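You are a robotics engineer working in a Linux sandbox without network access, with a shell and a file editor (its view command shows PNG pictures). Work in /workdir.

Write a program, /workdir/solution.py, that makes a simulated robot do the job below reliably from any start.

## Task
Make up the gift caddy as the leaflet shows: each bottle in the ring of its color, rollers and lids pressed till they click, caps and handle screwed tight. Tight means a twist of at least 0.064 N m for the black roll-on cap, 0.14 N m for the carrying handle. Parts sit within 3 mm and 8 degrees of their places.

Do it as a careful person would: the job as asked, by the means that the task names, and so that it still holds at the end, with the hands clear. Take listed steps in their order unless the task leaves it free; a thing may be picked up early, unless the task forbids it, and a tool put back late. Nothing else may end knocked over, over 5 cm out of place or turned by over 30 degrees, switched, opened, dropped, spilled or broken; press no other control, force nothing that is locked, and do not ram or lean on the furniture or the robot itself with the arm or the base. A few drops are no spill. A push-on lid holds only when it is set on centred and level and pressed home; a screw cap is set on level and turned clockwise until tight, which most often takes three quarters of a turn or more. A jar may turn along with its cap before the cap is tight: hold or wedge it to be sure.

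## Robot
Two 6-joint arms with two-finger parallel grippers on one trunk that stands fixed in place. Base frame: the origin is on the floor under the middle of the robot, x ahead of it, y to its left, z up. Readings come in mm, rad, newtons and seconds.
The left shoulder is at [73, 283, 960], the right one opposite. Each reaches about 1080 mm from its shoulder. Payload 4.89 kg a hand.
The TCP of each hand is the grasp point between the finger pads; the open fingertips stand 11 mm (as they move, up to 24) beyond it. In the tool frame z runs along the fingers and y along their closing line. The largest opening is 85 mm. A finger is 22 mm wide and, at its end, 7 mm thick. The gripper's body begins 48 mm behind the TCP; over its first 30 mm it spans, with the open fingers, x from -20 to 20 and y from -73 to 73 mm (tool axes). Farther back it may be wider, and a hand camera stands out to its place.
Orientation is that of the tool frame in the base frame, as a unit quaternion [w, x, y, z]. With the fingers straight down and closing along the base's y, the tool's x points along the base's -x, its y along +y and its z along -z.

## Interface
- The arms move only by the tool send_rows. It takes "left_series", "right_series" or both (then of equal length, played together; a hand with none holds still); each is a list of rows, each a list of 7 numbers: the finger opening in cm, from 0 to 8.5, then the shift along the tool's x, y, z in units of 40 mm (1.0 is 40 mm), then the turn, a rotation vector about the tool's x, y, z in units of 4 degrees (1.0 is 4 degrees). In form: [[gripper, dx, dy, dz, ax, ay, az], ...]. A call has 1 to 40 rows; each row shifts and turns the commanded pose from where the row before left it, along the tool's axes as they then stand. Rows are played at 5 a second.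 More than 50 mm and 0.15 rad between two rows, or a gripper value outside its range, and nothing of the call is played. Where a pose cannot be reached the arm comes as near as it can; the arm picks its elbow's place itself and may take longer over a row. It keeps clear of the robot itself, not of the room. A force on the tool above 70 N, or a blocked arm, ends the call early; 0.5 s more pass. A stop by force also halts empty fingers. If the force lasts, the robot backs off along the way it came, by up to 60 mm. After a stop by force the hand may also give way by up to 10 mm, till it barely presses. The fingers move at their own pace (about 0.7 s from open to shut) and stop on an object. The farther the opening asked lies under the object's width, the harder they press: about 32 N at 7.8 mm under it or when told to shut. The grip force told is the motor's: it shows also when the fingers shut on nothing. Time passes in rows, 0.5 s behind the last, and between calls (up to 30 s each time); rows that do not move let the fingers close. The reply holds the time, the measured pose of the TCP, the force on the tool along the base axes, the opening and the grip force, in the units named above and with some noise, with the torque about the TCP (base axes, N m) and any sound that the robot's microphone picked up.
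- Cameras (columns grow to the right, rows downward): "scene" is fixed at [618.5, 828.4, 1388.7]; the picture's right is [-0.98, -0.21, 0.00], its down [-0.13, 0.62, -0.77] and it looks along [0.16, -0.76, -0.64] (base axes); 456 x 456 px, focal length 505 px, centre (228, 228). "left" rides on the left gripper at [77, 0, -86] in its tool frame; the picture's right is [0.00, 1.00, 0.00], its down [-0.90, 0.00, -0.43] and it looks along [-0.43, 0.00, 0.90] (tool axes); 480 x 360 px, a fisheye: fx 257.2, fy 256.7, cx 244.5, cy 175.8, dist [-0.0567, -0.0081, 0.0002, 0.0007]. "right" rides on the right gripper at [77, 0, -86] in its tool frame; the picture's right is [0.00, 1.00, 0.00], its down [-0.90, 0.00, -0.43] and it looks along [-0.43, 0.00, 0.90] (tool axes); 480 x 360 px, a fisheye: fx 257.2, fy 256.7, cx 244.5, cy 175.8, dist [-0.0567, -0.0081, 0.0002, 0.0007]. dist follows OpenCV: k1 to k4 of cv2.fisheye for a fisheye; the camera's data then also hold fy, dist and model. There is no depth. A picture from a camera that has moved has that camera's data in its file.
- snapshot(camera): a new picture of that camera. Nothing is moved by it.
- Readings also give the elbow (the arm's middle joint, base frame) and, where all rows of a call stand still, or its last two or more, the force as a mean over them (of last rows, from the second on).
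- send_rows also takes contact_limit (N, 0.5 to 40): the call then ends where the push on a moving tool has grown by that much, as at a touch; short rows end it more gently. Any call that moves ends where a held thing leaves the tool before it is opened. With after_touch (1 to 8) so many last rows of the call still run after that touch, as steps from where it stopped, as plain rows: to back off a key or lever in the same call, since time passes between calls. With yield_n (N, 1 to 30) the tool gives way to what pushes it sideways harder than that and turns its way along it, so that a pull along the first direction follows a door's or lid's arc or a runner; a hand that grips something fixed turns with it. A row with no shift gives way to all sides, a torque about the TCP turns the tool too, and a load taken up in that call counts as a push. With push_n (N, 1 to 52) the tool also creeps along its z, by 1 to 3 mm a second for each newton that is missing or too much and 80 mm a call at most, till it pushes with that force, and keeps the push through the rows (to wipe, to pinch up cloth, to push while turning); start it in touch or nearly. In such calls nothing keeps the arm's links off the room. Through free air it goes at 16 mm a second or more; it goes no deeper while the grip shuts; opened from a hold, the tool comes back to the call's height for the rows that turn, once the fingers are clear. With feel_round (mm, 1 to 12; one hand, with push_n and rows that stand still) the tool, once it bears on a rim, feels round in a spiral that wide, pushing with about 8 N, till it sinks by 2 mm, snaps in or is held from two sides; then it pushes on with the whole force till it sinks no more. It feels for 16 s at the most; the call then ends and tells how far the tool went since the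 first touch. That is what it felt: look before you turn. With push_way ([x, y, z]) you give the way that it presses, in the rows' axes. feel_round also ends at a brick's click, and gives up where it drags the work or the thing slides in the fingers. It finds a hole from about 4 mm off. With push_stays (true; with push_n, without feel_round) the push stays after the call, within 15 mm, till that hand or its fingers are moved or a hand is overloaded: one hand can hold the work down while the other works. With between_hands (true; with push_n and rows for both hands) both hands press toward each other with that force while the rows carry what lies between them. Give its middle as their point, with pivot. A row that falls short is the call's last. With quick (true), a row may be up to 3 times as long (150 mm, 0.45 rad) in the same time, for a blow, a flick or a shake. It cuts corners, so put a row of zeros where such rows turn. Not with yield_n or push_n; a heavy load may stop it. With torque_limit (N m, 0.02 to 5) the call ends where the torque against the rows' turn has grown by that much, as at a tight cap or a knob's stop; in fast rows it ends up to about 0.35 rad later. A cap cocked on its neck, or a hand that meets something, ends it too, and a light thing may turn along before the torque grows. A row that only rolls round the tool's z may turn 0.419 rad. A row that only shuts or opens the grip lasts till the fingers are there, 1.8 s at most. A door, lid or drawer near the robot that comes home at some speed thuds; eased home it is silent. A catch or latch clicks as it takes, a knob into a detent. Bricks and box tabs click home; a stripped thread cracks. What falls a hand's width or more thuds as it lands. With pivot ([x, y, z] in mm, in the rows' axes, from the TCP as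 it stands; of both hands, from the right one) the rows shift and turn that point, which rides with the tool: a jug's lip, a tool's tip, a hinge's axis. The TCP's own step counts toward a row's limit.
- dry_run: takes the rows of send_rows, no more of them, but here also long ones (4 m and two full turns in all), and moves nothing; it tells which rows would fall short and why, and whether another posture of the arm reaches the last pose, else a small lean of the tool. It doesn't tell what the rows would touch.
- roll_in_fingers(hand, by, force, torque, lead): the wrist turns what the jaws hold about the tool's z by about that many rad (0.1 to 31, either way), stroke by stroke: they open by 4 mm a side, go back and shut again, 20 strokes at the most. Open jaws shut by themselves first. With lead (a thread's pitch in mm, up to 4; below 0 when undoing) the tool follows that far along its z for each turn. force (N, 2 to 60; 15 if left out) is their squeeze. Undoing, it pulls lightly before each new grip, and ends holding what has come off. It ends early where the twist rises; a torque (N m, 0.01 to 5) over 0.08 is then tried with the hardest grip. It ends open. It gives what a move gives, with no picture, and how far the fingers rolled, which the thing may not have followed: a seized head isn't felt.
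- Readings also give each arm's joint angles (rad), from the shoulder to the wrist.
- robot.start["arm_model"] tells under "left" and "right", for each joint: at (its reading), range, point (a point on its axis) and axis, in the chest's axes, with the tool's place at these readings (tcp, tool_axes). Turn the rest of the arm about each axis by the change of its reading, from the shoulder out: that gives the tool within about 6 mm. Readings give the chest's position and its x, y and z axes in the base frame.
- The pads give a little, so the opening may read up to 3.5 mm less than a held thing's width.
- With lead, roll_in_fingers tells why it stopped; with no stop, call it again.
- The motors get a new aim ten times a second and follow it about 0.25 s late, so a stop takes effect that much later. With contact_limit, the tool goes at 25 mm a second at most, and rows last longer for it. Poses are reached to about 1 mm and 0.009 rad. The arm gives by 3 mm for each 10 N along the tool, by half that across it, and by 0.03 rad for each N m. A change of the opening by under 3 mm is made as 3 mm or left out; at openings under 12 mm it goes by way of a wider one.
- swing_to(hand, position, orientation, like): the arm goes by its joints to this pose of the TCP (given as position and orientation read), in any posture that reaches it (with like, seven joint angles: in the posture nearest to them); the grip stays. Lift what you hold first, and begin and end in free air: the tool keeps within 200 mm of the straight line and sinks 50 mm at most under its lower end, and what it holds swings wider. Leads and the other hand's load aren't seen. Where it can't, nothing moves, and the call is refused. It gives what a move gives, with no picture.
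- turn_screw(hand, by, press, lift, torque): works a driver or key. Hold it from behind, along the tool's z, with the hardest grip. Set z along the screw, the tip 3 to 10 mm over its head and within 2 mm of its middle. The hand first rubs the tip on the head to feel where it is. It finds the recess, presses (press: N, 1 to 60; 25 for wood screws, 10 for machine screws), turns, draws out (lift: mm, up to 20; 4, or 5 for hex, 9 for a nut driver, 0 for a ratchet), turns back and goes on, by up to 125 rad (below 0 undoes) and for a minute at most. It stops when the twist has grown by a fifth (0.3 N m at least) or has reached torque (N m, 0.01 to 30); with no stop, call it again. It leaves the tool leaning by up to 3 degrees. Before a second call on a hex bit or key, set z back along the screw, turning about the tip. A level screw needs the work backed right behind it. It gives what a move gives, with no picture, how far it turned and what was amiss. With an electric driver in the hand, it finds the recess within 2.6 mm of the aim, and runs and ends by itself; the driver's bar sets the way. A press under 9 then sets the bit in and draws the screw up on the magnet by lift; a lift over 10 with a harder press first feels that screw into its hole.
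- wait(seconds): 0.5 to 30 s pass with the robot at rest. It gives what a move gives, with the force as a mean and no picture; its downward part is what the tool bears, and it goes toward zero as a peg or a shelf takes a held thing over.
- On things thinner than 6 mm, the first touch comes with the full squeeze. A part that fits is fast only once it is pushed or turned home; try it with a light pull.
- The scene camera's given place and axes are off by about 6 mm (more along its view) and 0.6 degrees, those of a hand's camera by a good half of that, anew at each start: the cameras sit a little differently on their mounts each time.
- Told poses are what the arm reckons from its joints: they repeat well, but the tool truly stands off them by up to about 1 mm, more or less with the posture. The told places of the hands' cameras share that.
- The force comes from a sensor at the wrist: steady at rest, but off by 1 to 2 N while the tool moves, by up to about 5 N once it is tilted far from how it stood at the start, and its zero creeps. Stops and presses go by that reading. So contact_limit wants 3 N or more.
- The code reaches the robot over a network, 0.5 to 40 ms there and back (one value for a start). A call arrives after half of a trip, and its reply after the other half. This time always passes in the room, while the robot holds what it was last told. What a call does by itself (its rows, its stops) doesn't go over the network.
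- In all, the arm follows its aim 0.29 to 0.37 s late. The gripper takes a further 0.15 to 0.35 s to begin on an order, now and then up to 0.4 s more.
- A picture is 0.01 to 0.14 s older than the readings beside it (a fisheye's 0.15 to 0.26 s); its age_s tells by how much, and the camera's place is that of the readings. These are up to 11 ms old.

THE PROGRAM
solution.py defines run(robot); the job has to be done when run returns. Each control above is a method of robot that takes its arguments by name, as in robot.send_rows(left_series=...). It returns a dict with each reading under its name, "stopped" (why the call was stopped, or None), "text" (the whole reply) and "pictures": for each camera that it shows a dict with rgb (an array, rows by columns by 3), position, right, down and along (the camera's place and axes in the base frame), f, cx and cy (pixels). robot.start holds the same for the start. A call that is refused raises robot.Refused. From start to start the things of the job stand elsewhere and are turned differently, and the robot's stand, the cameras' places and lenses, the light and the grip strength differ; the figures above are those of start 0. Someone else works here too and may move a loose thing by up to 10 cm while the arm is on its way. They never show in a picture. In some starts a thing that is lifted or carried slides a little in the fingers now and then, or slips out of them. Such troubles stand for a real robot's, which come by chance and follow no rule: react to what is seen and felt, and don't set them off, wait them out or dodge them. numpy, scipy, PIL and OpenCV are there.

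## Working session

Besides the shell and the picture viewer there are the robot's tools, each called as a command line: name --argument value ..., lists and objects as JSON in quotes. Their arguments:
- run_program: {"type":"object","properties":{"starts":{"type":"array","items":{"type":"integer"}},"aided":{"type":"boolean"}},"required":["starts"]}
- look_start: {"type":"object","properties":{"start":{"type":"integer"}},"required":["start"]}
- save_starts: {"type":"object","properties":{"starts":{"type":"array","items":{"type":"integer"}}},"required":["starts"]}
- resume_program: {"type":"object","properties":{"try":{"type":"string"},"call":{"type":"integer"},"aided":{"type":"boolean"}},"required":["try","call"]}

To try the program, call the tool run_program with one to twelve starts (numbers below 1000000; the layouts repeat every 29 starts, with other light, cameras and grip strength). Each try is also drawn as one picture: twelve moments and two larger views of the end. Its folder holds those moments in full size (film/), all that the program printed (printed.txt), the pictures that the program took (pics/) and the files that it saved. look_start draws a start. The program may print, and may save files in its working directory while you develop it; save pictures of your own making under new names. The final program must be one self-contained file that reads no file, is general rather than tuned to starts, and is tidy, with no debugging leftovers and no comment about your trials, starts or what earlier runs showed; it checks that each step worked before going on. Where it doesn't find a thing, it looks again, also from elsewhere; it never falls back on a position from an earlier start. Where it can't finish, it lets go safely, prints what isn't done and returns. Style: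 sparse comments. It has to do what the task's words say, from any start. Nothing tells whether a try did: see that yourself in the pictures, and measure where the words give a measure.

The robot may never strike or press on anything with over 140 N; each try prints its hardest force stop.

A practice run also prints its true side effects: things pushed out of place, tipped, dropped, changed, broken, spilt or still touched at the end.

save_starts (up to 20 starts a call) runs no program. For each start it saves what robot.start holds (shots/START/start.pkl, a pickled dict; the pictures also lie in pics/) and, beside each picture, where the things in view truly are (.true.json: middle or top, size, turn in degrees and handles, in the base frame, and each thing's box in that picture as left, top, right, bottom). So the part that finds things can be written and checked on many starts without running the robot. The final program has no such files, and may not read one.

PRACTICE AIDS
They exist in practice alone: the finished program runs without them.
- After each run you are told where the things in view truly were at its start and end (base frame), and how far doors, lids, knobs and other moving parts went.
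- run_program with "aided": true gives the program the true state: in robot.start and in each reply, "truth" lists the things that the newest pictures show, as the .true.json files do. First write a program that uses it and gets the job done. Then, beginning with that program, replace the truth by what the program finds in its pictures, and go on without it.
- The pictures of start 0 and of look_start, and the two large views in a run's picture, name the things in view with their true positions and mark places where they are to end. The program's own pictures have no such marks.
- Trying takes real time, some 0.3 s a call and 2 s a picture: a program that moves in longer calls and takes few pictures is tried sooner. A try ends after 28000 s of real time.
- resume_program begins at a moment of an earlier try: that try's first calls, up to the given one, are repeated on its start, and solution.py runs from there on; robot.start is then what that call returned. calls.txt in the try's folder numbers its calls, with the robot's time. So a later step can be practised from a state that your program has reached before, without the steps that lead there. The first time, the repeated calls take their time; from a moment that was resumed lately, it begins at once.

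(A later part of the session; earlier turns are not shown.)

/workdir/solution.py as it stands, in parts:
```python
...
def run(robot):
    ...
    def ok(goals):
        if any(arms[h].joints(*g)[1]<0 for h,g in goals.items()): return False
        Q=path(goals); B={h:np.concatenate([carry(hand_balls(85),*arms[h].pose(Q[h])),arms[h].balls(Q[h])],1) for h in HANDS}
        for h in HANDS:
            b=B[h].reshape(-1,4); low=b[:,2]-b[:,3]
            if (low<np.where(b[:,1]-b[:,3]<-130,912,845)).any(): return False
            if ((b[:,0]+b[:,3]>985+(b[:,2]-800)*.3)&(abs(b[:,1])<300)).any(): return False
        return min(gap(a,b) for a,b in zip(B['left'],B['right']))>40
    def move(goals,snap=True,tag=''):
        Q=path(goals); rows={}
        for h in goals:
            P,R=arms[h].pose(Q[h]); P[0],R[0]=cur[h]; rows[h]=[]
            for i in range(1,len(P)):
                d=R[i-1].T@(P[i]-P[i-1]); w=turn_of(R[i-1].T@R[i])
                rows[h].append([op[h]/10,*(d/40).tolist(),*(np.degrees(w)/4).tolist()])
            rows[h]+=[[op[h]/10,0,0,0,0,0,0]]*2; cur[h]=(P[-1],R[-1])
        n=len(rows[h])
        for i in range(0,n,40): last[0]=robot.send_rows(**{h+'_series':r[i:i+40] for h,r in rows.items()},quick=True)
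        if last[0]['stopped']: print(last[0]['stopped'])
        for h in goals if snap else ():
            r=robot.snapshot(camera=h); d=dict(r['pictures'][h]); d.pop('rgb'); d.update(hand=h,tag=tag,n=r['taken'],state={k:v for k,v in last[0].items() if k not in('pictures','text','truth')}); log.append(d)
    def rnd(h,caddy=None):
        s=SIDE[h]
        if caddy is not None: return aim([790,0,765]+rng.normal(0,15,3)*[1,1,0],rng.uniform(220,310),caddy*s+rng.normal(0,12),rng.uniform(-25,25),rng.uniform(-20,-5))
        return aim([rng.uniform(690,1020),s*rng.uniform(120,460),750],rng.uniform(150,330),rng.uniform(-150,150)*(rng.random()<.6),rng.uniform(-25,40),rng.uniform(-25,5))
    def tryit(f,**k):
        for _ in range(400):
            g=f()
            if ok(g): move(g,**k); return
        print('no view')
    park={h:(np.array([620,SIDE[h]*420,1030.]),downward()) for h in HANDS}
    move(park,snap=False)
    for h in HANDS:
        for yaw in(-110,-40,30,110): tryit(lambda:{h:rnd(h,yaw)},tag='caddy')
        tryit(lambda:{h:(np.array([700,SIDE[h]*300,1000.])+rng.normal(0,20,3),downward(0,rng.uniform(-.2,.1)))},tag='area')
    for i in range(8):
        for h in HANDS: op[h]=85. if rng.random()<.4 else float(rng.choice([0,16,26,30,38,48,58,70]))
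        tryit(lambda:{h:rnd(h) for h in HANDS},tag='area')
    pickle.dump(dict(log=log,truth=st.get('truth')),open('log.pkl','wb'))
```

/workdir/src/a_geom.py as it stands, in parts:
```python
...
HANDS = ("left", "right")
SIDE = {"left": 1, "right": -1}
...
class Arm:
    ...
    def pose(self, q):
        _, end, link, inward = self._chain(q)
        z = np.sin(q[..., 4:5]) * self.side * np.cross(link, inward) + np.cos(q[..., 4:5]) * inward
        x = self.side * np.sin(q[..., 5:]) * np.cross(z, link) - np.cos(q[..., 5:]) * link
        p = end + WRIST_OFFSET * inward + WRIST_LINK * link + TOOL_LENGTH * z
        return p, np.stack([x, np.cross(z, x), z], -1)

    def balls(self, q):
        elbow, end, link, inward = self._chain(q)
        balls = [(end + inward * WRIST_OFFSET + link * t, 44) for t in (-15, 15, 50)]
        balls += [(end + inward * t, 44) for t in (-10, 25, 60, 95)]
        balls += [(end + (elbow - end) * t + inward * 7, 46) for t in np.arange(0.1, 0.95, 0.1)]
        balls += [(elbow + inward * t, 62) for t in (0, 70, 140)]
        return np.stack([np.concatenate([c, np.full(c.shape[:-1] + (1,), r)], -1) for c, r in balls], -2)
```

View /workdir/v/a.png

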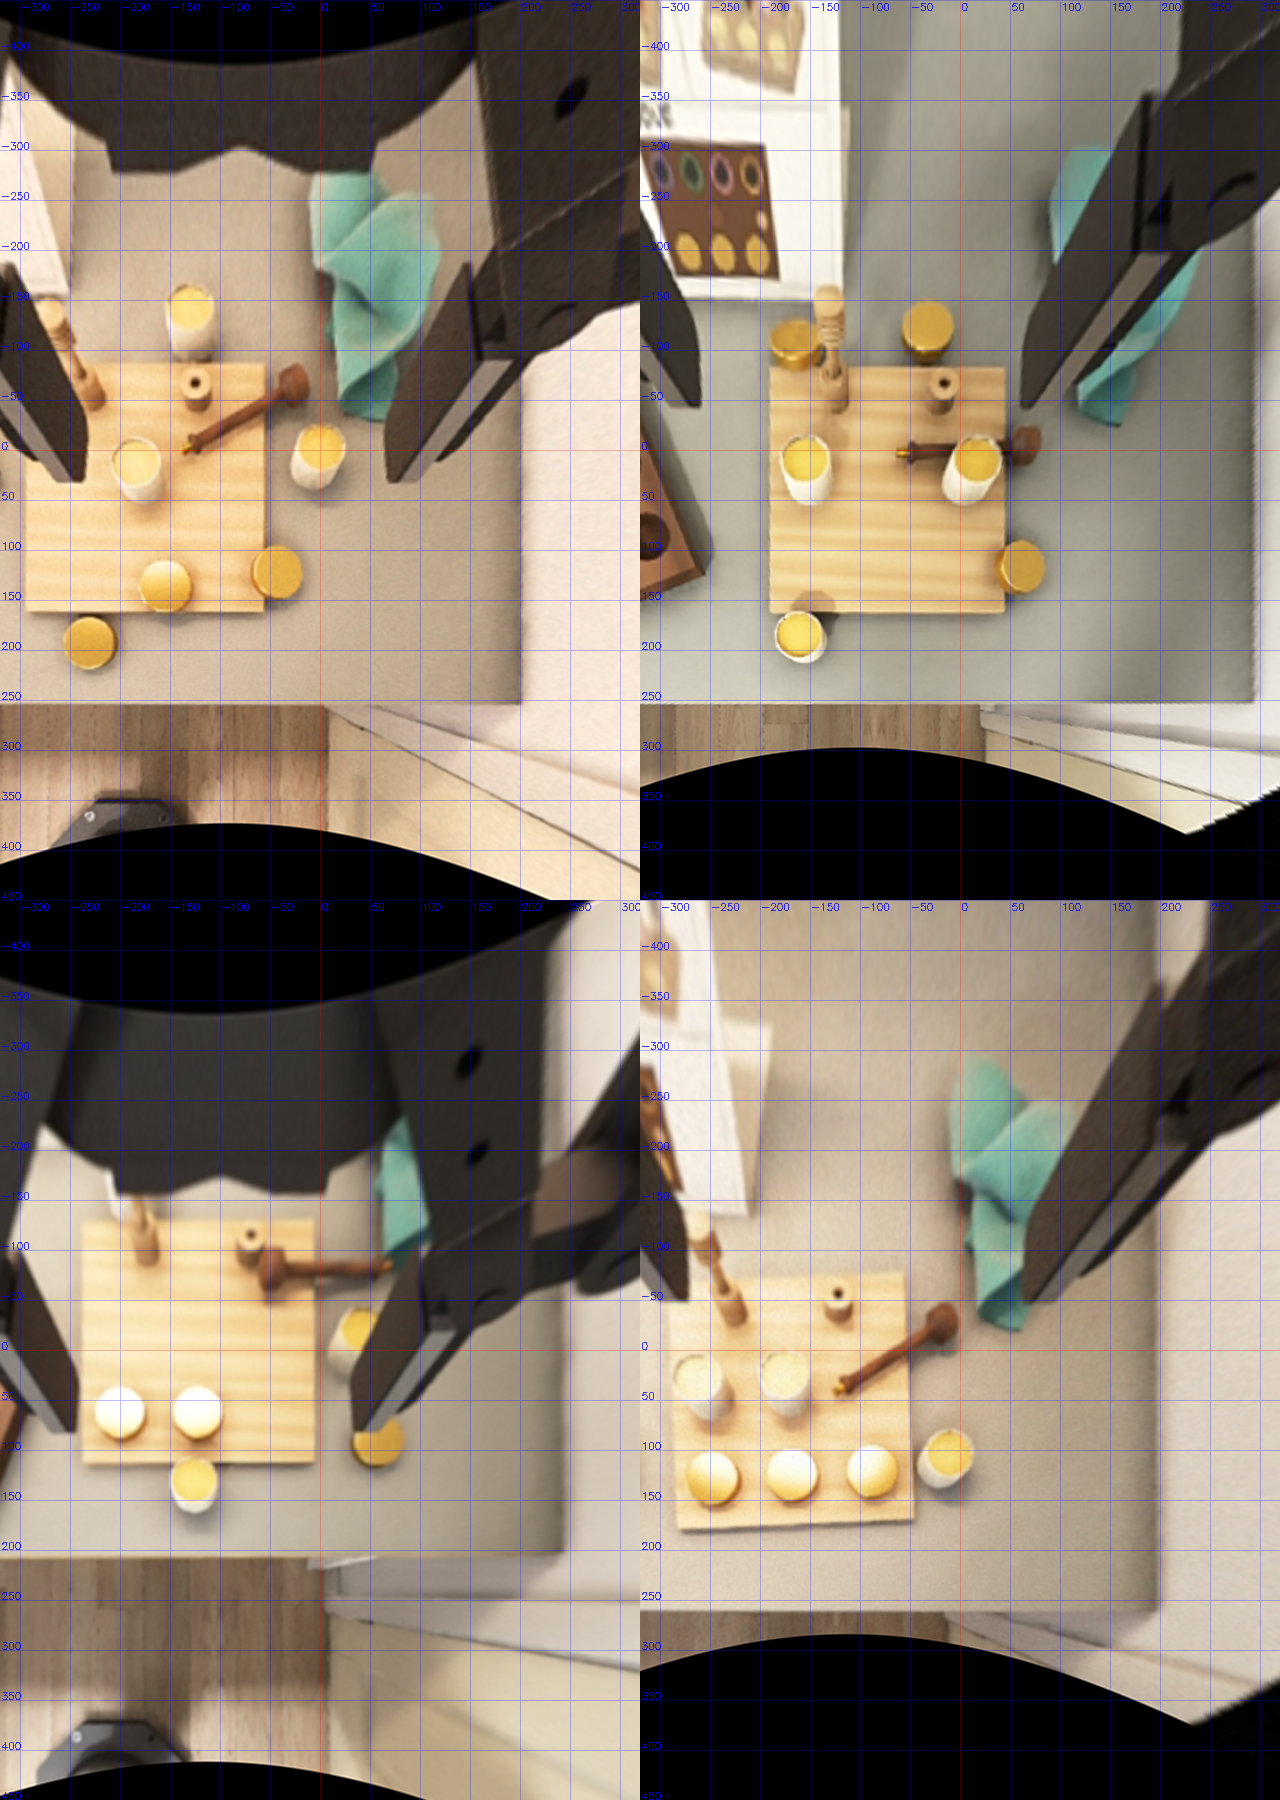

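```bash
cd /workdir && python - <<'E'
s=open('solution.py').read()
s=s.replace("            if ((b[:,0]+b[:,3]>985","            if (b[:,1]-b[:,3]<-572).any(): return False\n            if ((b[:,0]+b[:,3]>985")
s=s.replace("        if last[0]['stopped']: print(last[0]['stopped'])","        if last[0]['stopped']:\n            print(last[0]['stopped'])\n            for h in HANDS: cur[h]=pose(last[0],h)")
s=s.replace("np.array([620,SIDE[h]*420,1030.])","np.array([620,SIDE[h]*350,1030.])")
open('solution.py','w').write(s)
s=open('src/a_geom.py').read()
s=s.replace("for t in (-10, 25, 60, 95)]","for t in (-20, 20, 60, 95)]")
open('src/a_geom.py','w').write(s)
E
cp solution.py collect1.py; df -h . | tail -1
```

```text
/dev/vda        252G  1.6G   80G   2% /
```

run_program --starts '[62,63,64,65,66,67,68,69,70,71,72,73]' --aided true

```text
start 62: the program ran to its end; ended at 79 s after 45 calls; force stops 0; side effects: none; picture: runs/016_start62/film.png
truly, at the start (base frame, mm): caddy block middle [807.0, -26.0, 752.0], turned -11.0 degrees; lavender roll-on bottle middle [980.0, 204.0, 765.0], turned -26.0 degrees; tea tree roll-on bottle middle [718.0, 411.0, 777.0], turned -172.0 degrees; rose roll-on bottle middle [886.0, 191.0, 787.0], turned -90.0 degrees; citrus roll-on bottle middle [976.0, 293.0, 753.0], turned -85.0 degrees; honey balm pot middle [960.0, -274.0, 757.0], turned -118.0 degrees; honey balm pot middle [817.0, -203.0, 767.0], turned 84.0 degrees; honey balm pot middle [812.0, -411.0, 763.0], turned -86.0 degrees; small honey dipper middle [900.0, -226.0, 794.0], turned -89.0 degrees; ball roller middle [850.0, 414.0, 748.0], turned 4.0 degrees; black roll-on cap middle [829.0, 333.0, 765.0], turned 116.0 degrees; ball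 roller middle [761.0, 246.0, 758.0], turned 2.0 degrees; black roll-on cap middle [765.0, 363.0, 765.0], turned -118.0 degrees; ball roller middle [772.0, 307.0, 758.0], turned -21.0 degrees; black roll-on cap middle [808.0, 247.0, 765.0], turned -90.0 degrees; ball roller middle [835.0, 163.0, 758.0], turned -19.0 degrees
truly, at the end (base frame, mm): caddy block middle [807.0, -26.0, 752.0], turned -11.0 degrees; lavender roll-on bottle middle [980.0, 204.0, 765.0], turned -26.0 degrees; tea tree roll-on bottle middle [718.0, 411.0, 777.0], turned -172.0 degrees; rose roll-on bottle middle [886.0, 191.0, 787.0], turned -90.0 degrees; citrus roll-on bottle middle [976.0, 293.0, 753.0], turned -85.0 degrees; honey balm pot middle [960.0, -274.0, 757.0], turned -118.0 degrees; honey balm pot middle [817.0, -203.0, 767.0], turned 84.0 degrees; honey balm pot middle [812.0, -411.0, 763.0], turned -86.0 degrees; small honey dipper middle [900.0, -226.0, 794.0], turned -89.0 degrees; ball roller middle [850.0, 414.0, 748.0], turned 4.0 degrees; black roll-on cap middle [829.0, 333.0, 765.0], turned 116.0 degrees; ball roller middle [761.0, 246.0, 758.0], turned 2.0 degrees; black roll-on cap middle [765.0, 363.0, 765.0], turned -118.0 degrees; ball roller middle [772.0, 307.0, 758.0], turned -21.0 degrees; black roll-on cap middle [808.0, 247.0, 765.0], turned -90.0 degrees; ball roller middle [835.0, 163.0, 758.0], turned -19.0 degrees

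start 63: the program ran to its end; ended at 70 s after 45 calls; force stops 0; side effects: none; picture: runs/016_start63/film.png
truly, at the start (base frame, mm): caddy block middle [782.0, -65.0, 752.0], turned 147.0 degrees; lavender roll-on bottle middle [903.0, 228.0, 787.0], turned 114.0 degrees; tea tree roll-on bottle middle [914.0, 334.0, 787.0], turned 145.0 degrees; rose roll-on bottle middle [947.0, 173.0, 777.0], turned -76.0 degrees; citrus roll-on bottle middle [961.0, 234.0, 777.0], turned 132.0 degrees; honey balm pot middle [948.0, -314.0, 762.0], turned 114.0 degrees; honey balm pot middle [813.0, -325.0, 767.0], turned -90.0 degrees; honey balm pot middle [792.0, -488.0, 757.0], turned -122.0 degrees; small honey dipper middle [893.0, -275.0, 794.0], turned -90.0 degrees; ball roller middle [829.0, 201.0, 758.0], turned 36.0 degrees; black roll-on cap middle [722.0, 377.0, 755.0], turned -119.0 degrees; ball roller middle [752.0, 269.0, 758.0], turned -3.0 degrees; black roll-on cap middle [797.0, 374.0, 753.0], turned 180.0 degrees; ball roller middle [771.0, 198.0, 758.0], turned -58.0 degrees; black roll-on cap middle [858.0, 381.0, 755.0], turned 161.0 degrees; ball roller middle [733.0, 141.0, 765.0], turned -90.0 degrees
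truly, at the end (base frame, mm): caddy block middle [782.0, -65.0, 752.0], turned 147.0 degrees; lavender roll-on bottle middle [903.0, 228.0, 787.0], turned 114.0 degrees; tea tree roll-on bottle middle [914.0, 334.0, 787.0], turned 145.0 degrees; rose roll-on bottle middle [947.0, 173.0, 777.0], turned -76.0 degrees; citrus roll-on bottle middle [961.0, 234.0, 777.0], turned 132.0 degrees; honey balm pot middle [948.0, -314.0, 762.0], turned 114.0 degrees; honey balm pot middle [813.0, -325.0, 767.0], turned -90.0 degrees; honey balm pot middle [792.0, -488.0, 757.0], turned -122.0 degrees; small honey dipper middle [893.0, -275.0, 794.0], turned -90.0 degrees; ball roller middle [829.0, 201.0, 758.0], turned 36.0 degrees; black roll-on cap middle [722.0, 377.0, 755.0], turned -119.0 degrees; ball roller middle [752.0, 269.0, 758.0], turned -3.0 degrees; black roll-on cap middle [797.0, 374.0, 753.0], turned 180.0 degrees; ball roller middle [771.0, 198.0, 758.0], turned -58.0 degrees; black roll-on cap middle [858.0, 381.0, 755.0], turned 161.0 degrees; ball roller middle [733.0, 141.0, 765.0], turned -90.0 degrees

start 64: the program ran to its end; ended at 64 s after 45 calls; force stops 0; side effects: none; picture: runs/016_start64/film.png
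truly, at the start (base frame, mm): caddy block middle [842.0, 44.0, 752.0], turned 169.0 degrees; lavender roll-on bottle middle [1028.0, 286.0, 753.0], turned -92.0 degrees; tea tree roll-on bottle middle [786.0, 417.0, 777.0], turned 103.0 degrees; rose roll-on bottle middle [936.0, 191.0, 787.0], turned -90.0 degrees; citrus roll-on bottle middle [1024.0, 196.0, 766.0], turned 124.0 degrees; honey balm pot middle [863.0, -200.0, 767.0], turned -90.0 degrees; honey balm pot middle [1004.0, -319.0, 757.0], turned 135.0 degrees; honey balm pot middle [863.0, -350.0, 767.0], turned -90.0 degrees; small honey dipper middle [943.0, -225.0, 794.0], turned -90.0 degrees; ball roller middle [808.0, 291.0, 758.0], turned 6.0 degrees; black roll-on cap middle [817.0, 374.0, 765.0], turned -2.0 degrees; ball roller middle [895.0, 275.0, 758.0], turned -37.0 degrees; black roll-on cap middle [931.0, 411.0, 755.0], turned -55.0 degrees; ball roller middle [807.0, 238.0, 758.0], turned -83.0 degrees; black roll-on cap middle [752.0, 236.0, 765.0], turned -17.0 degrees; ball roller middle [783.0, 191.0, 765.0], turned -90.0 degrees
truly, at the end (base frame, mm): caddy block middle [842.0, 44.0, 752.0], turned 169.0 degrees; lavender roll-on bottle middle [1028.0, 286.0, 753.0], turned -92.0 degrees; tea tree roll-on bottle middle [786.0, 417.0, 777.0], turned 103.0 degrees; rose roll-on bottle middle [936.0, 191.0, 787.0], turned -90.0 degrees; citrus roll-on bottle middle [1024.0, 196.0, 766.0], turned 124.0 degrees; honey balm pot middle [863.0, -200.0, 767.0], turned -90.0 degrees; honey balm pot middle [1004.0, -319.0, 757.0], turned 135.0 degrees; honey balm pot middle [863.0, -350.0, 767.0], turned -90.0 degrees; small honey dipper middle [943.0, -225.0, 794.0], turned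 -90.0 degrees; ball roller middle [808.0, 291.0, 758.0], turned 6.0 degrees; black roll-on cap middle [817.0, 374.0, 765.0], turned -2.0 degrees; ball roller middle [895.0, 275.0, 758.0], turned -37.0 degrees; black roll-on cap middle [931.0, 411.0, 755.0], turned -55.0 degrees; ball roller middle [807.0, 238.0, 758.0], turned -83.0 degrees; black roll-on cap middle [752.0, 236.0, 765.0], turned -17.0 degrees; ball roller middle [783.0, 191.0, 765.0], turned -90.0 degrees

start 65: the program ran to its end; ended at 81 s after 45 calls; force stops 0; side effects: none; picture: runs/016_start65/film.png
truly, at the start (base frame, mm): caddy block middle [789.0, 49.0, 752.0], turned 42.0 degrees; lavender roll-on bottle middle [886.0, 297.0, 787.0], turned -90.0 degrees; tea tree roll-on bottle middle [705.0, 363.0, 787.0], turned -161.0 degrees; rose roll-on bottle middle [963.0, 289.0, 764.0], turned -66.0 degrees; citrus roll-on bottle middle [981.0, 346.0, 753.0], turned -90.0 degrees; honey balm pot middle [958.0, -266.0, 757.0], turned 176.0 degrees; honey balm pot middle [815.0, -198.0, 767.0], turned 135.0 degrees; honey balm pot middle [831.0, -333.0, 767.0], turned 50.0 degrees; small honey dipper middle [893.0, -175.0, 794.0], turned -90.0 degrees; ball roller middle [762.0, 387.0, 758.0], turned 68.0 degrees; black roll-on cap middle [712.0, 474.0, 755.0], turned -138.0 degrees; ball roller middle [864.0, 472.0, 748.0], turned -51.0 degrees; black roll-on cap middle [778.0, 439.0, 765.0], turned 121.0 degrees; ball roller middle [758.0, 350.0, 758.0], turned 83.0 degrees; black roll-on cap middle [701.0, 292.0, 765.0], turned -30.0 degrees; ball roller middle [733.0, 241.0, 765.0], turned -90.0 degrees
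truly, at the end (base frame, mm): caddy block middle [789.0, 49.0, 752.0], turned 42.0 degrees; lavender roll-on bottle middle [886.0, 297.0, 787.0], turned -90.0 degrees; tea tree roll-on bottle middle [705.0, 363.0, 787.0], turned -161.0 degrees; rose roll-on bottle middle [963.0, 289.0, 764.0], turned -66.0 degrees; citrus roll-on bottle middle [981.0, 346.0, 753.0], turned -90.0 degrees; honey balm pot middle [958.0, -266.0, 757.0], turned 176.0 degrees; honey balm pot middle [815.0, -198.0, 767.0], turned 135.0 degrees; honey balm pot middle [831.0, -333.0, 767.0], turned 50.0 degrees; small honey dipper middle [893.0, -175.0, 794.0], turned -90.0 degrees; ball roller middle [762.0, 387.0, 758.0], turned 68.0 degrees; black roll-on cap middle [712.0, 474.0, 755.0], turned -138.0 degrees; ball roller middle [864.0, 472.0, 748.0], turned -51.0 degrees; black roll-on cap middle [778.0, 439.0, 765.0], turned 121.0 degrees; ball roller middle [758.0, 350.0, 758.0], turned 83.0 degrees; black roll-on cap middle [701.0, 292.0, 765.0], turned -30.0 degrees; ball roller middle [733.0, 241.0, 765.0], turned -90.0 degrees

start 66: the program ran to its end; ended at 81 s after 45 calls; force stops 0; side effects: none; picture: runs/016_start66/film.png
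truly, at the start (base frame, mm): caddy block middle [799.0, -9.0, 752.0], turned -35.0 degrees; lavender roll-on bottle middle [936.0, 247.0, 787.0], turned -90.0 degrees; tea tree roll-on bottle middle [816.0, 346.0, 787.0], turned 100.0 degrees; rose roll-on bottle middle [992.0, 219.0, 777.0], turned 51.0 degrees; citrus roll-on bottle middle [1033.0, 291.0, 753.0], turned 104.0 degrees; honey balm pot middle [863.0, -200.0, 767.0], turned -90.0 degrees; honey balm pot middle [863.0, -275.0, 767.0], turned -90.0 degrees; honey balm pot middle [787.0, -336.0, 767.0], turned -20.0 degrees; small honey dipper middle [943.0, -225.0, 794.0], turned -90.0 degrees; ball roller middle [850.0, 402.0, 748.0], turned 102.0 degrees; black roll-on cap middle [932.0, 403.0, 755.0], turned -1.0 degrees; ball roller middle [859.0, 255.0, 758.0], turned 50.0 degrees; black roll-on cap middle [770.0, 422.0, 755.0], turned -19.0 degrees; ball roller middle [1036.0, 330.0, 748.0], turned 160.0 degrees; black roll-on cap middle [906.0, 297.0, 765.0], turned -170.0 degrees; ball roller middle [821.0, 165.0, 758.0], turned 99.0 degrees
truly, at the end (base frame, mm): caddy block middle [799.0, -9.0, 752.0], turned -35.0 degrees; lavender roll-on bottle middle [936.0, 247.0, 787.0], turned -90.0 degrees; tea tree roll-on bottle middle [816.0, 346.0, 787.0], turned 100.0 degrees; rose roll-on bottle middle [992.0, 219.0, 777.0], turned 51.0 degrees; citrus roll-on bottle middle [1033.0, 291.0, 753.0], turned 104.0 degrees; honey balm pot middle [863.0, -200.0, 767.0], turned -90.0 degrees; honey balm pot middle [863.0, -275.0, 767.0], turned -90.0 degrees; honey balm pot middle [787.0, -336.0, 767.0], turned -20.0 degrees; small honey dipper middle [943.0, -225.0, 794.0], turned -90.0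 degrees; ball roller middle [850.0, 402.0, 748.0], turned 102.0 degrees; black roll-on cap middle [932.0, 403.0, 755.0], turned -1.0 degrees; ball roller middle [859.0, 255.0, 758.0], turned 50.0 degrees; black roll-on cap middle [770.0, 422.0, 755.0], turned -19.0 degrees; ball roller middle [1036.0, 330.0, 748.0], turned 160.0 degrees; black roll-on cap middle [906.0, 297.0, 765.0], turned -170.0 degrees; ball roller middle [821.0, 165.0, 758.0], turned 99.0 degrees

start 67: the program ran to its end; ended at 80 s after 46 calls; force stops 0; side effects: none; picture: runs/016_start67/film.png
truly, at the start (base frame, mm): caddy block middle [746.0, -7.0, 752.0], turned 164.0 degrees; lavender roll-on bottle middle [964.0, 326.0, 777.0], turned -160.0 degrees; tea tree roll-on bottle middle [820.0, 298.0, 787.0], turned -79.0 degrees; rose roll-on bottle middle [926.0, 214.0, 787.0], turned 27.0 degrees; citrus roll-on bottle middle [886.0, 303.0, 787.0], turned -90.0 degrees; honey balm pot middle [958.0, -263.0, 757.0], turned 136.0 degrees; honey balm pot middle [813.0, -275.0, 767.0], turned -90.0 degrees; honey balm pot middle [801.0, -429.0, 757.0], turned 143.0 degrees; small honey dipper middle [893.0, -225.0, 794.0], turned -90.0 degrees; ball roller middle [767.0, 333.0, 758.0], turned 86.0 degrees; black roll-on cap middle [900.0, 422.0, 755.0], turned 147.0 degrees; ball roller middle [835.0, 420.0, 748.0], turned 165.0 degrees; black roll-on cap middle [716.0, 387.0, 765.0], turned 69.0 degrees; ball roller middle [848.0, 350.0, 758.0], turned -77.0 degrees; black roll-on cap middle [810.0, 429.0, 755.0], turned -165.0 degrees; ball roller middle [754.0, 141.0, 748.0], turned 77.0 degrees
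truly, at the end (base frame, mm): caddy block middle [746.0, -7.0, 752.0], turned 164.0 degrees; lavender roll-on bottle middle [964.0, 326.0, 777.0], turned -160.0 degrees; tea tree roll-on bottle middle [820.0, 298.0, 787.0], turned -79.0 degrees; rose roll-on bottle middle [926.0, 214.0, 787.0], turned 27.0 degrees; citrus roll-on bottle middle [886.0, 303.0, 787.0], turned -90.0 degrees; honey balm pot middle [958.0, -263.0, 757.0], turned 136.0 degrees; honey balm pot middle [813.0, -275.0, 767.0], turned -90.0 degrees; honey balm pot middle [801.0, -429.0, 757.0], turned 143.0 degrees; small honey dipper middle [893.0, -225.0, 794.0], turned -90.0 degrees; ball roller middle [767.0, 333.0, 758.0], turned 86.0 degrees; black roll-on cap middle [900.0, 422.0, 755.0], turned 147.0 degrees; ball roller middle [835.0, 420.0, 748.0], turned 165.0 degrees; black roll-on cap middle [716.0, 387.0, 765.0], turned 69.0 degrees; ball roller middle [848.0, 350.0, 758.0], turned -77.0 degrees; black roll-on cap middle [810.0, 429.0, 755.0], turned -165.0 degrees; ball roller middle [754.0, 141.0, 748.0], turned 77.0 degrees

start 68: the program ran to its end; ended at 76 s after 45 calls; force stops 0; side effects: none; picture: runs/016_start68/film.png
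truly, at the start (base frame, mm): caddy block middle [821.0, 49.0, 752.0], turned 20.0 degrees; lavender roll-on bottle middle [968.0, 308.0, 777.0], turned 7.0 degrees; tea tree roll-on bottle middle [819.0, 469.0, 777.0], turned 54.0 degrees; rose roll-on bottle middle [960.0, 248.0, 777.0], turned -107.0 degrees; citrus roll-on bottle middle [943.0, 385.0, 777.0], turned -153.0 degrees; honey balm pot middle [833.0, -208.0, 767.0], turned 30.0 degrees; honey balm pot middle [655.0, -216.0, 757.0], turned 93.0 degrees; honey balm pot middle [734.0, -376.0, 757.0], turned 99.0 degrees; small honey dipper middle [893.0, -175.0, 794.0], turned -90.0 degrees; ball roller middle [721.0, 479.0, 748.0], turned 141.0 degrees; black roll-on cap middle [843.0, 290.0, 765.0], turned -115.0 degrees; ball roller middle [752.0, 336.0, 758.0], turned 100.0 degrees; black roll-on cap middle [706.0, 304.0, 765.0], turned 84.0 degrees; ball roller middle [880.0, 464.0, 748.0], turned -13.0 degrees; black roll-on cap middle [773.0, 466.0, 755.0], turned -86.0 degrees; ball roller middle [790.0, 143.0, 748.0], turned -68.0 degrees
truly, at the end (base frame, mm): caddy block middle [821.0, 49.0, 752.0], turned 20.0 degrees; lavender roll-on bottle middle [968.0, 308.0, 777.0], turned 7.0 degrees; tea tree roll-on bottle middle [819.0, 469.0, 777.0], turned 54.0 degrees; rose roll-on bottle middle [960.0, 248.0, 777.0], turned -107.0 degrees; citrus roll-on bottle middle [943.0, 385.0, 777.0], turned -153.0 degrees; honey balm pot middle [833.0, -208.0, 767.0], turned 30.0 degrees; honey balm pot middle [655.0, -216.0, 757.0], turned 93.0 degrees; honey balm pot middle [734.0, -376.0, 757.0], turned 99.0 degrees; small honey dipper middle [893.0, -175.0, 794.0], turned -90.0 degrees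; ball roller middle [721.0, 479.0, 748.0], turned 141.0 degrees; black roll-on cap middle [843.0, 290.0, 765.0], turned -115.0 degrees; ball roller middle [752.0, 336.0, 758.0], turned 100.0 degrees; black roll-on cap middle [706.0, 304.0, 765.0], turned 84.0 degrees; ball roller middle [880.0, 464.0, 748.0], turned -13.0 degrees; black roll-on cap middle [773.0, 466.0, 755.0], turned -86.0 degrees; ball roller middle [790.0, 143.0, 748.0], turned -68.0 degrees

start 69: the program ran to its end; ended at 84 s after 45 calls; force stops 0; side effects: none; picture: runs/016_start69/film.png
truly, at the start (base frame, mm): caddy block middle [822.0, 35.0, 752.0], turned -87.0 degrees; lavender roll-on bottle middle [886.0, 297.0, 787.0], turned -90.0 degrees; tea tree roll-on bottle middle [836.0, 359.0, 787.0], turned 122.0 degrees; rose roll-on bottle middle [983.0, 250.0, 753.0], turned -101.0 degrees; citrus roll-on bottle middle [968.0, 353.0, 753.0], turned 91.0 degrees; honey balm pot middle [952.0, -137.0, 761.0], turned 27.0 degrees; honey balm pot middle [838.0, -154.0, 767.0], turned -78.0 degrees; honey balm pot middle [809.0, -367.0, 757.0], turned -5.0 degrees; small honey dipper middle [893.0, -175.0, 794.0], turned -90.0 degrees; ball roller middle [713.0, 481.0, 748.0], turned 129.0 degrees; black roll-on cap middle [825.0, 431.0, 765.0], turned -83.0 degrees; ball roller middle [763.0, 380.0, 758.0], turned -15.0 degrees; black roll-on cap middle [780.0, 325.0, 765.0], turned 100.0 degrees; ball roller middle [852.0, 311.0, 758.0], turned -11.0 degrees; black roll-on cap middle [879.0, 480.0, 755.0], turned -124.0 degrees; ball roller middle [813.0, 188.0, 748.0], turned 81.0 degrees
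truly, at the end (base frame, mm): caddy block middle [822.0, 35.0, 752.0], turned -87.0 degrees; lavender roll-on bottle middle [886.0, 297.0, 787.0], turned -90.0 degrees; tea tree roll-on bottle middle [836.0, 359.0, 787.0], turned 122.0 degrees; rose roll-on bottle middle [983.0, 250.0, 753.0], turned -101.0 degrees; citrus roll-on bottle middle [968.0, 353.0, 753.0], turned 91.0 degrees; honey balm pot middle [952.0, -137.0, 761.0], turned 27.0 degrees; honey balm pot middle [838.0, -154.0, 767.0], turned -78.0 degrees; honey balm pot middle [809.0, -367.0, 757.0], turned -5.0 degrees; small honey dipper middle [893.0, -175.0, 794.0], turned -90.0 degrees; ball roller middle [713.0, 481.0, 748.0], turned 129.0 degrees; black roll-on cap middle [825.0, 431.0, 765.0], turned -83.0 degrees; ball roller middle [763.0, 380.0, 758.0], turned -15.0 degrees; black roll-on cap middle [780.0, 325.0, 765.0], turned 100.0 degrees; ball roller middle [852.0, 311.0, 758.0], turned -11.0 degrees; black roll-on cap middle [879.0, 480.0, 755.0], turned -124.0 degrees; ball roller middle [813.0, 188.0, 748.0], turned 81.0 degrees
no view

start 70: the program ran to its end; ended at 89 s after 46 calls; force stops 0; side effects: none; picture: runs/016_start70/film.png
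truly, at the start (base frame, mm): caddy block middle [768.0, -9.0, 752.0], turned 87.0 degrees; lavender roll-on bottle middle [951.0, 270.0, 777.0], turned -115.0 degrees; tea tree roll-on bottle middle [886.0, 359.0, 787.0], turned -90.0 degrees; rose roll-on bottle middle [963.0, 194.0, 777.0], turned 178.0 degrees; citrus roll-on bottle middle [950.0, 324.0, 777.0], turned -159.0 degrees; honey balm pot middle [813.0, -200.0, 767.0], turned -90.0 degrees; honey balm pot middle [813.0, -275.0, 767.0], turned -90.0 degrees; honey balm pot middle [787.0, -400.0, 765.0], turned 157.0 degrees; small honey dipper middle [893.0, -225.0, 794.0], turned -90.0 degrees; ball roller middle [821.0, 241.0, 758.0], turned -55.0 degrees; black roll-on cap middle [817.0, 425.0, 753.0], turned -4.0 degrees; ball roller middle [707.0, 274.0, 758.0], turned -6.0 degrees; black roll-on cap middle [832.0, 290.0, 765.0], turned -118.0 degrees; ball roller middle [897.0, 425.0, 748.0], turned 124.0 degrees; black roll-on cap middle [762.0, 262.0, 765.0], turned -143.0 degrees; ball roller middle [746.0, 146.0, 748.0], turned 109.0 degrees
truly, at the end (base frame, mm): caddy block middle [768.0, -9.0, 752.0], turned 87.0 degrees; lavender roll-on bottle middle [951.0, 270.0, 777.0], turned -115.0 degrees; tea tree roll-on bottle middle [886.0, 359.0, 787.0], turned -90.0 degrees; rose roll-on bottle middle [963.0, 194.0, 777.0], turned 178.0 degrees; citrus roll-on bottle middle [950.0, 324.0, 777.0], turned -159.0 degrees; honey balm pot middle [813.0, -200.0, 767.0], turned -90.0 degrees; honey balm pot middle [813.0, -275.0, 767.0], turned -90.0 degrees; honey balm pot middle [787.0, -400.0, 765.0], turned 157.0 degrees; small honey dipper middle [893.0, -225.0, 794.0], turned -90.0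 degrees; ball roller middle [821.0, 241.0, 758.0], turned -55.0 degrees; black roll-on cap middle [817.0, 425.0, 753.0], turned -4.0 degrees; ball roller middle [707.0, 274.0, 758.0], turned -6.0 degrees; black roll-on cap middle [832.0, 290.0, 765.0], turned -118.0 degrees; ball roller middle [897.0, 425.0, 748.0], turned 124.0 degrees; black roll-on cap middle [762.0, 262.0, 765.0], turned -143.0 degrees; ball roller middle [746.0, 146.0, 748.0], turned 109.0 degrees

start 71: the program ran to its end; ended at 82 s after 45 calls; force stops 0; side effects: none; picture: runs/016_start71/film.png
truly, at the start (base frame, mm): caddy block middle [791.0, 48.0, 752.0], turned 73.0 degrees; lavender roll-on bottle middle [953.0, 334.0, 777.0], turned 158.0 degrees; tea tree roll-on bottle middle [857.0, 471.0, 777.0], turned -112.0 degrees; rose roll-on bottle middle [944.0, 268.0, 777.0], turned -88.0 degrees; citrus roll-on bottle middle [941.0, 384.0, 777.0], turned -149.0 degrees; honey balm pot middle [813.0, -150.0, 767.0], turned -90.0 degrees; honey balm pot middle [656.0, -169.0, 757.0], turned 91.0 degrees; honey balm pot middle [760.0, -381.0, 757.0], turned 150.0 degrees; small honey dipper middle [893.0, -175.0, 794.0], turned -90.0 degrees; ball roller middle [728.0, 465.0, 748.0], turned -73.0 degrees; black roll-on cap middle [911.0, 468.0, 755.0], turned 26.0 degrees; ball roller middle [769.0, 314.0, 758.0], turned 156.0 degrees; black roll-on cap middle [780.0, 426.0, 765.0], turned -10.0 degrees; ball roller middle [865.0, 320.0, 758.0], turned 57.0 degrees; black roll-on cap middle [827.0, 345.0, 765.0], turned 144.0 degrees; ball roller middle [765.0, 224.0, 758.0], turned 49.0 degrees
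truly, at the end (base frame, mm): caddy block middle [791.0, 48.0, 752.0], turned 73.0 degrees; lavender roll-on bottle middle [953.0, 334.0, 777.0], turned 158.0 degrees; tea tree roll-on bottle middle [857.0, 471.0, 777.0], turned -112.0 degrees; rose roll-on bottle middle [944.0, 268.0, 777.0], turned -88.0 degrees; citrus roll-on bottle middle [941.0, 384.0, 777.0], turned -149.0 degrees; honey balm pot middle [813.0, -150.0, 767.0], turned -90.0 degrees; honey balm pot middle [656.0, -169.0, 757.0], turned 91.0 degrees; honey balm pot middle [760.0, -381.0, 757.0], turned 150.0 degrees; small honey dipper middle [893.0, -175.0, 794.0], turned -90.0 degrees; ball roller middle [728.0, 465.0, 748.0], turned -73.0 degrees; black roll-on cap middle [911.0, 468.0, 755.0], turned 26.0 degrees; ball roller middle [769.0, 314.0, 758.0], turned 156.0 degrees; black roll-on cap middle [780.0, 426.0, 765.0], turned -10.0 degrees; ball roller middle [865.0, 320.0, 758.0], turned 57.0 degrees; black roll-on cap middle [827.0, 345.0, 765.0], turned 144.0 degrees; ball roller middle [765.0, 224.0, 758.0], turned 49.0 degrees

start 72: the program ran to its end; ended at 81 s after 46 calls; force stops 0; side effects: none; picture: runs/016_start72/film.png
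truly, at the start (base frame, mm): caddy block middle [741.0, -30.0, 752.0], turned 7.0 degrees; lavender roll-on bottle middle [921.0, 200.0, 787.0], turned -30.0 degrees; tea tree roll-on bottle middle [847.0, 211.0, 787.0], turned -103.0 degrees; rose roll-on bottle middle [981.0, 147.0, 753.0], turned -90.0 degrees; citrus roll-on bottle middle [886.0, 253.0, 787.0], turned -90.0 degrees; honey balm pot middle [660.0, -269.0, 757.0], turned -40.0 degrees; honey balm pot middle [836.0, -356.0, 767.0], turned -100.0 degrees; honey balm pot middle [815.0, -438.0, 767.0], turned -89.0 degrees; small honey dipper middle [893.0, -277.0, 794.0], turned -90.0 degrees; ball roller middle [698.0, 310.0, 758.0], turned 102.0 degrees; black roll-on cap middle [917.0, 368.0, 755.0], turned 126.0 degrees; ball roller middle [839.0, 259.0, 758.0], turned -34.0 degrees; black roll-on cap middle [821.0, 368.0, 755.0], turned -167.0 degrees; ball roller middle [768.0, 256.0, 758.0], turned -120.0 degrees; black roll-on cap middle [728.0, 380.0, 755.0], turned -173.0 degrees; ball roller middle [768.0, 89.0, 748.0], turned 52.0 degrees
truly, at the end (base frame, mm): caddy block middle [741.0, -30.0, 752.0], turned 7.0 degrees; lavender roll-on bottle middle [921.0, 200.0, 787.0], turned -30.0 degrees; tea tree roll-on bottle middle [847.0, 211.0, 787.0], turned -103.0 degrees; rose roll-on bottle middle [981.0, 147.0, 753.0], turned -90.0 degrees; citrus roll-on bottle middle [886.0, 253.0, 787.0], turned -90.0 degrees; honey balm pot middle [660.0, -269.0, 757.0], turned -40.0 degrees; honey balm pot middle [836.0, -356.0, 767.0], turned -100.0 degrees; honey balm pot middle [815.0, -438.0, 767.0], turned -89.0 degrees; small honey dipper middle [893.0, -277.0, 794.0], turned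 -90.0 degrees; ball roller middle [698.0, 310.0, 758.0], turned 102.0 degrees; black roll-on cap middle [917.0, 368.0, 755.0], turned 126.0 degrees; ball roller middle [839.0, 259.0, 758.0], turned -34.0 degrees; black roll-on cap middle [821.0, 368.0, 755.0], turned -167.0 degrees; ball roller middle [768.0, 256.0, 758.0], turned -120.0 degrees; black roll-on cap middle [728.0, 380.0, 755.0], turned -173.0 degrees; ball roller middle [768.0, 89.0, 748.0], turned 52.0 degrees

start 73: the program ran to its end; ended at 83 s after 45 calls; force stops 0; side effects: none; picture: runs/016_start73/film.png
truly, at the start (base frame, mm): caddy block middle [839.0, -55.0, 752.0], turned -93.0 degrees; lavender roll-on bottle middle [980.0, 260.0, 753.0], turned 87.0 degrees; tea tree roll-on bottle middle [752.0, 401.0, 753.0], turned 0.0 degrees; rose roll-on bottle middle [948.0, 212.0, 777.0], turned 44.0 degrees; citrus roll-on bottle middle [981.0, 186.0, 753.0], turned -89.0 degrees; honey balm pot middle [813.0, -250.0, 767.0], turned -90.0 degrees; honey balm pot middle [964.0, -320.0, 757.0], turned 63.0 degrees; honey balm pot middle [785.0, -486.0, 757.0], turned -118.0 degrees; small honey dipper middle [893.0, -275.0, 794.0], turned -90.0 degrees; ball roller middle [767.0, 306.0, 758.0], turned -62.0 degrees; black roll-on cap middle [839.0, 277.0, 765.0], turned -89.0 degrees; ball roller middle [877.0, 370.0, 748.0], turned 145.0 degrees; black roll-on cap middle [803.0, 376.0, 755.0], turned -55.0 degrees; ball roller middle [752.0, 207.0, 758.0], turned 50.0 degrees; black roll-on cap middle [862.0, 223.0, 765.0], turned -42.0 degrees; ball roller middle [810.0, 101.0, 750.0], turned -167.0 degrees
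truly, at the end (base frame, mm): caddy block middle [839.0, -55.0, 752.0], turned -93.0 degrees; lavender roll-on bottle middle [980.0, 260.0, 753.0], turned 87.0 degrees; tea tree roll-on bottle middle [752.0, 401.0, 753.0], turned 0.0 degrees; rose roll-on bottle middle [948.0, 212.0, 777.0], turned 44.0 degrees; citrus roll-on bottle middle [981.0, 186.0, 753.0], turned -89.0 degrees; honey balm pot middle [813.0, -250.0, 767.0], turned -90.0 degrees; honey balm pot middle [964.0, -320.0, 757.0], turned 63.0 degrees; honey balm pot middle [785.0, -486.0, 757.0], turned -118.0 degrees; small honey dipper middle [893.0, -275.0, 794.0], turned -90.0 degrees; ball roller middle [767.0, 306.0, 758.0], turned -62.0 degrees; black roll-on cap middle [839.0, 277.0, 765.0], turned -89.0 degrees; ball roller middle [877.0, 370.0, 748.0], turned 145.0 degrees; black roll-on cap middle [803.0, 376.0, 755.0], turned -55.0 degrees; ball roller middle [752.0, 207.0, 758.0], turned 50.0 degrees; black roll-on cap middle [862.0, 223.0, 765.0], turned -42.0 degrees; ball roller middle [810.0, 101.0, 750.0], turned -167.0 degrees
```

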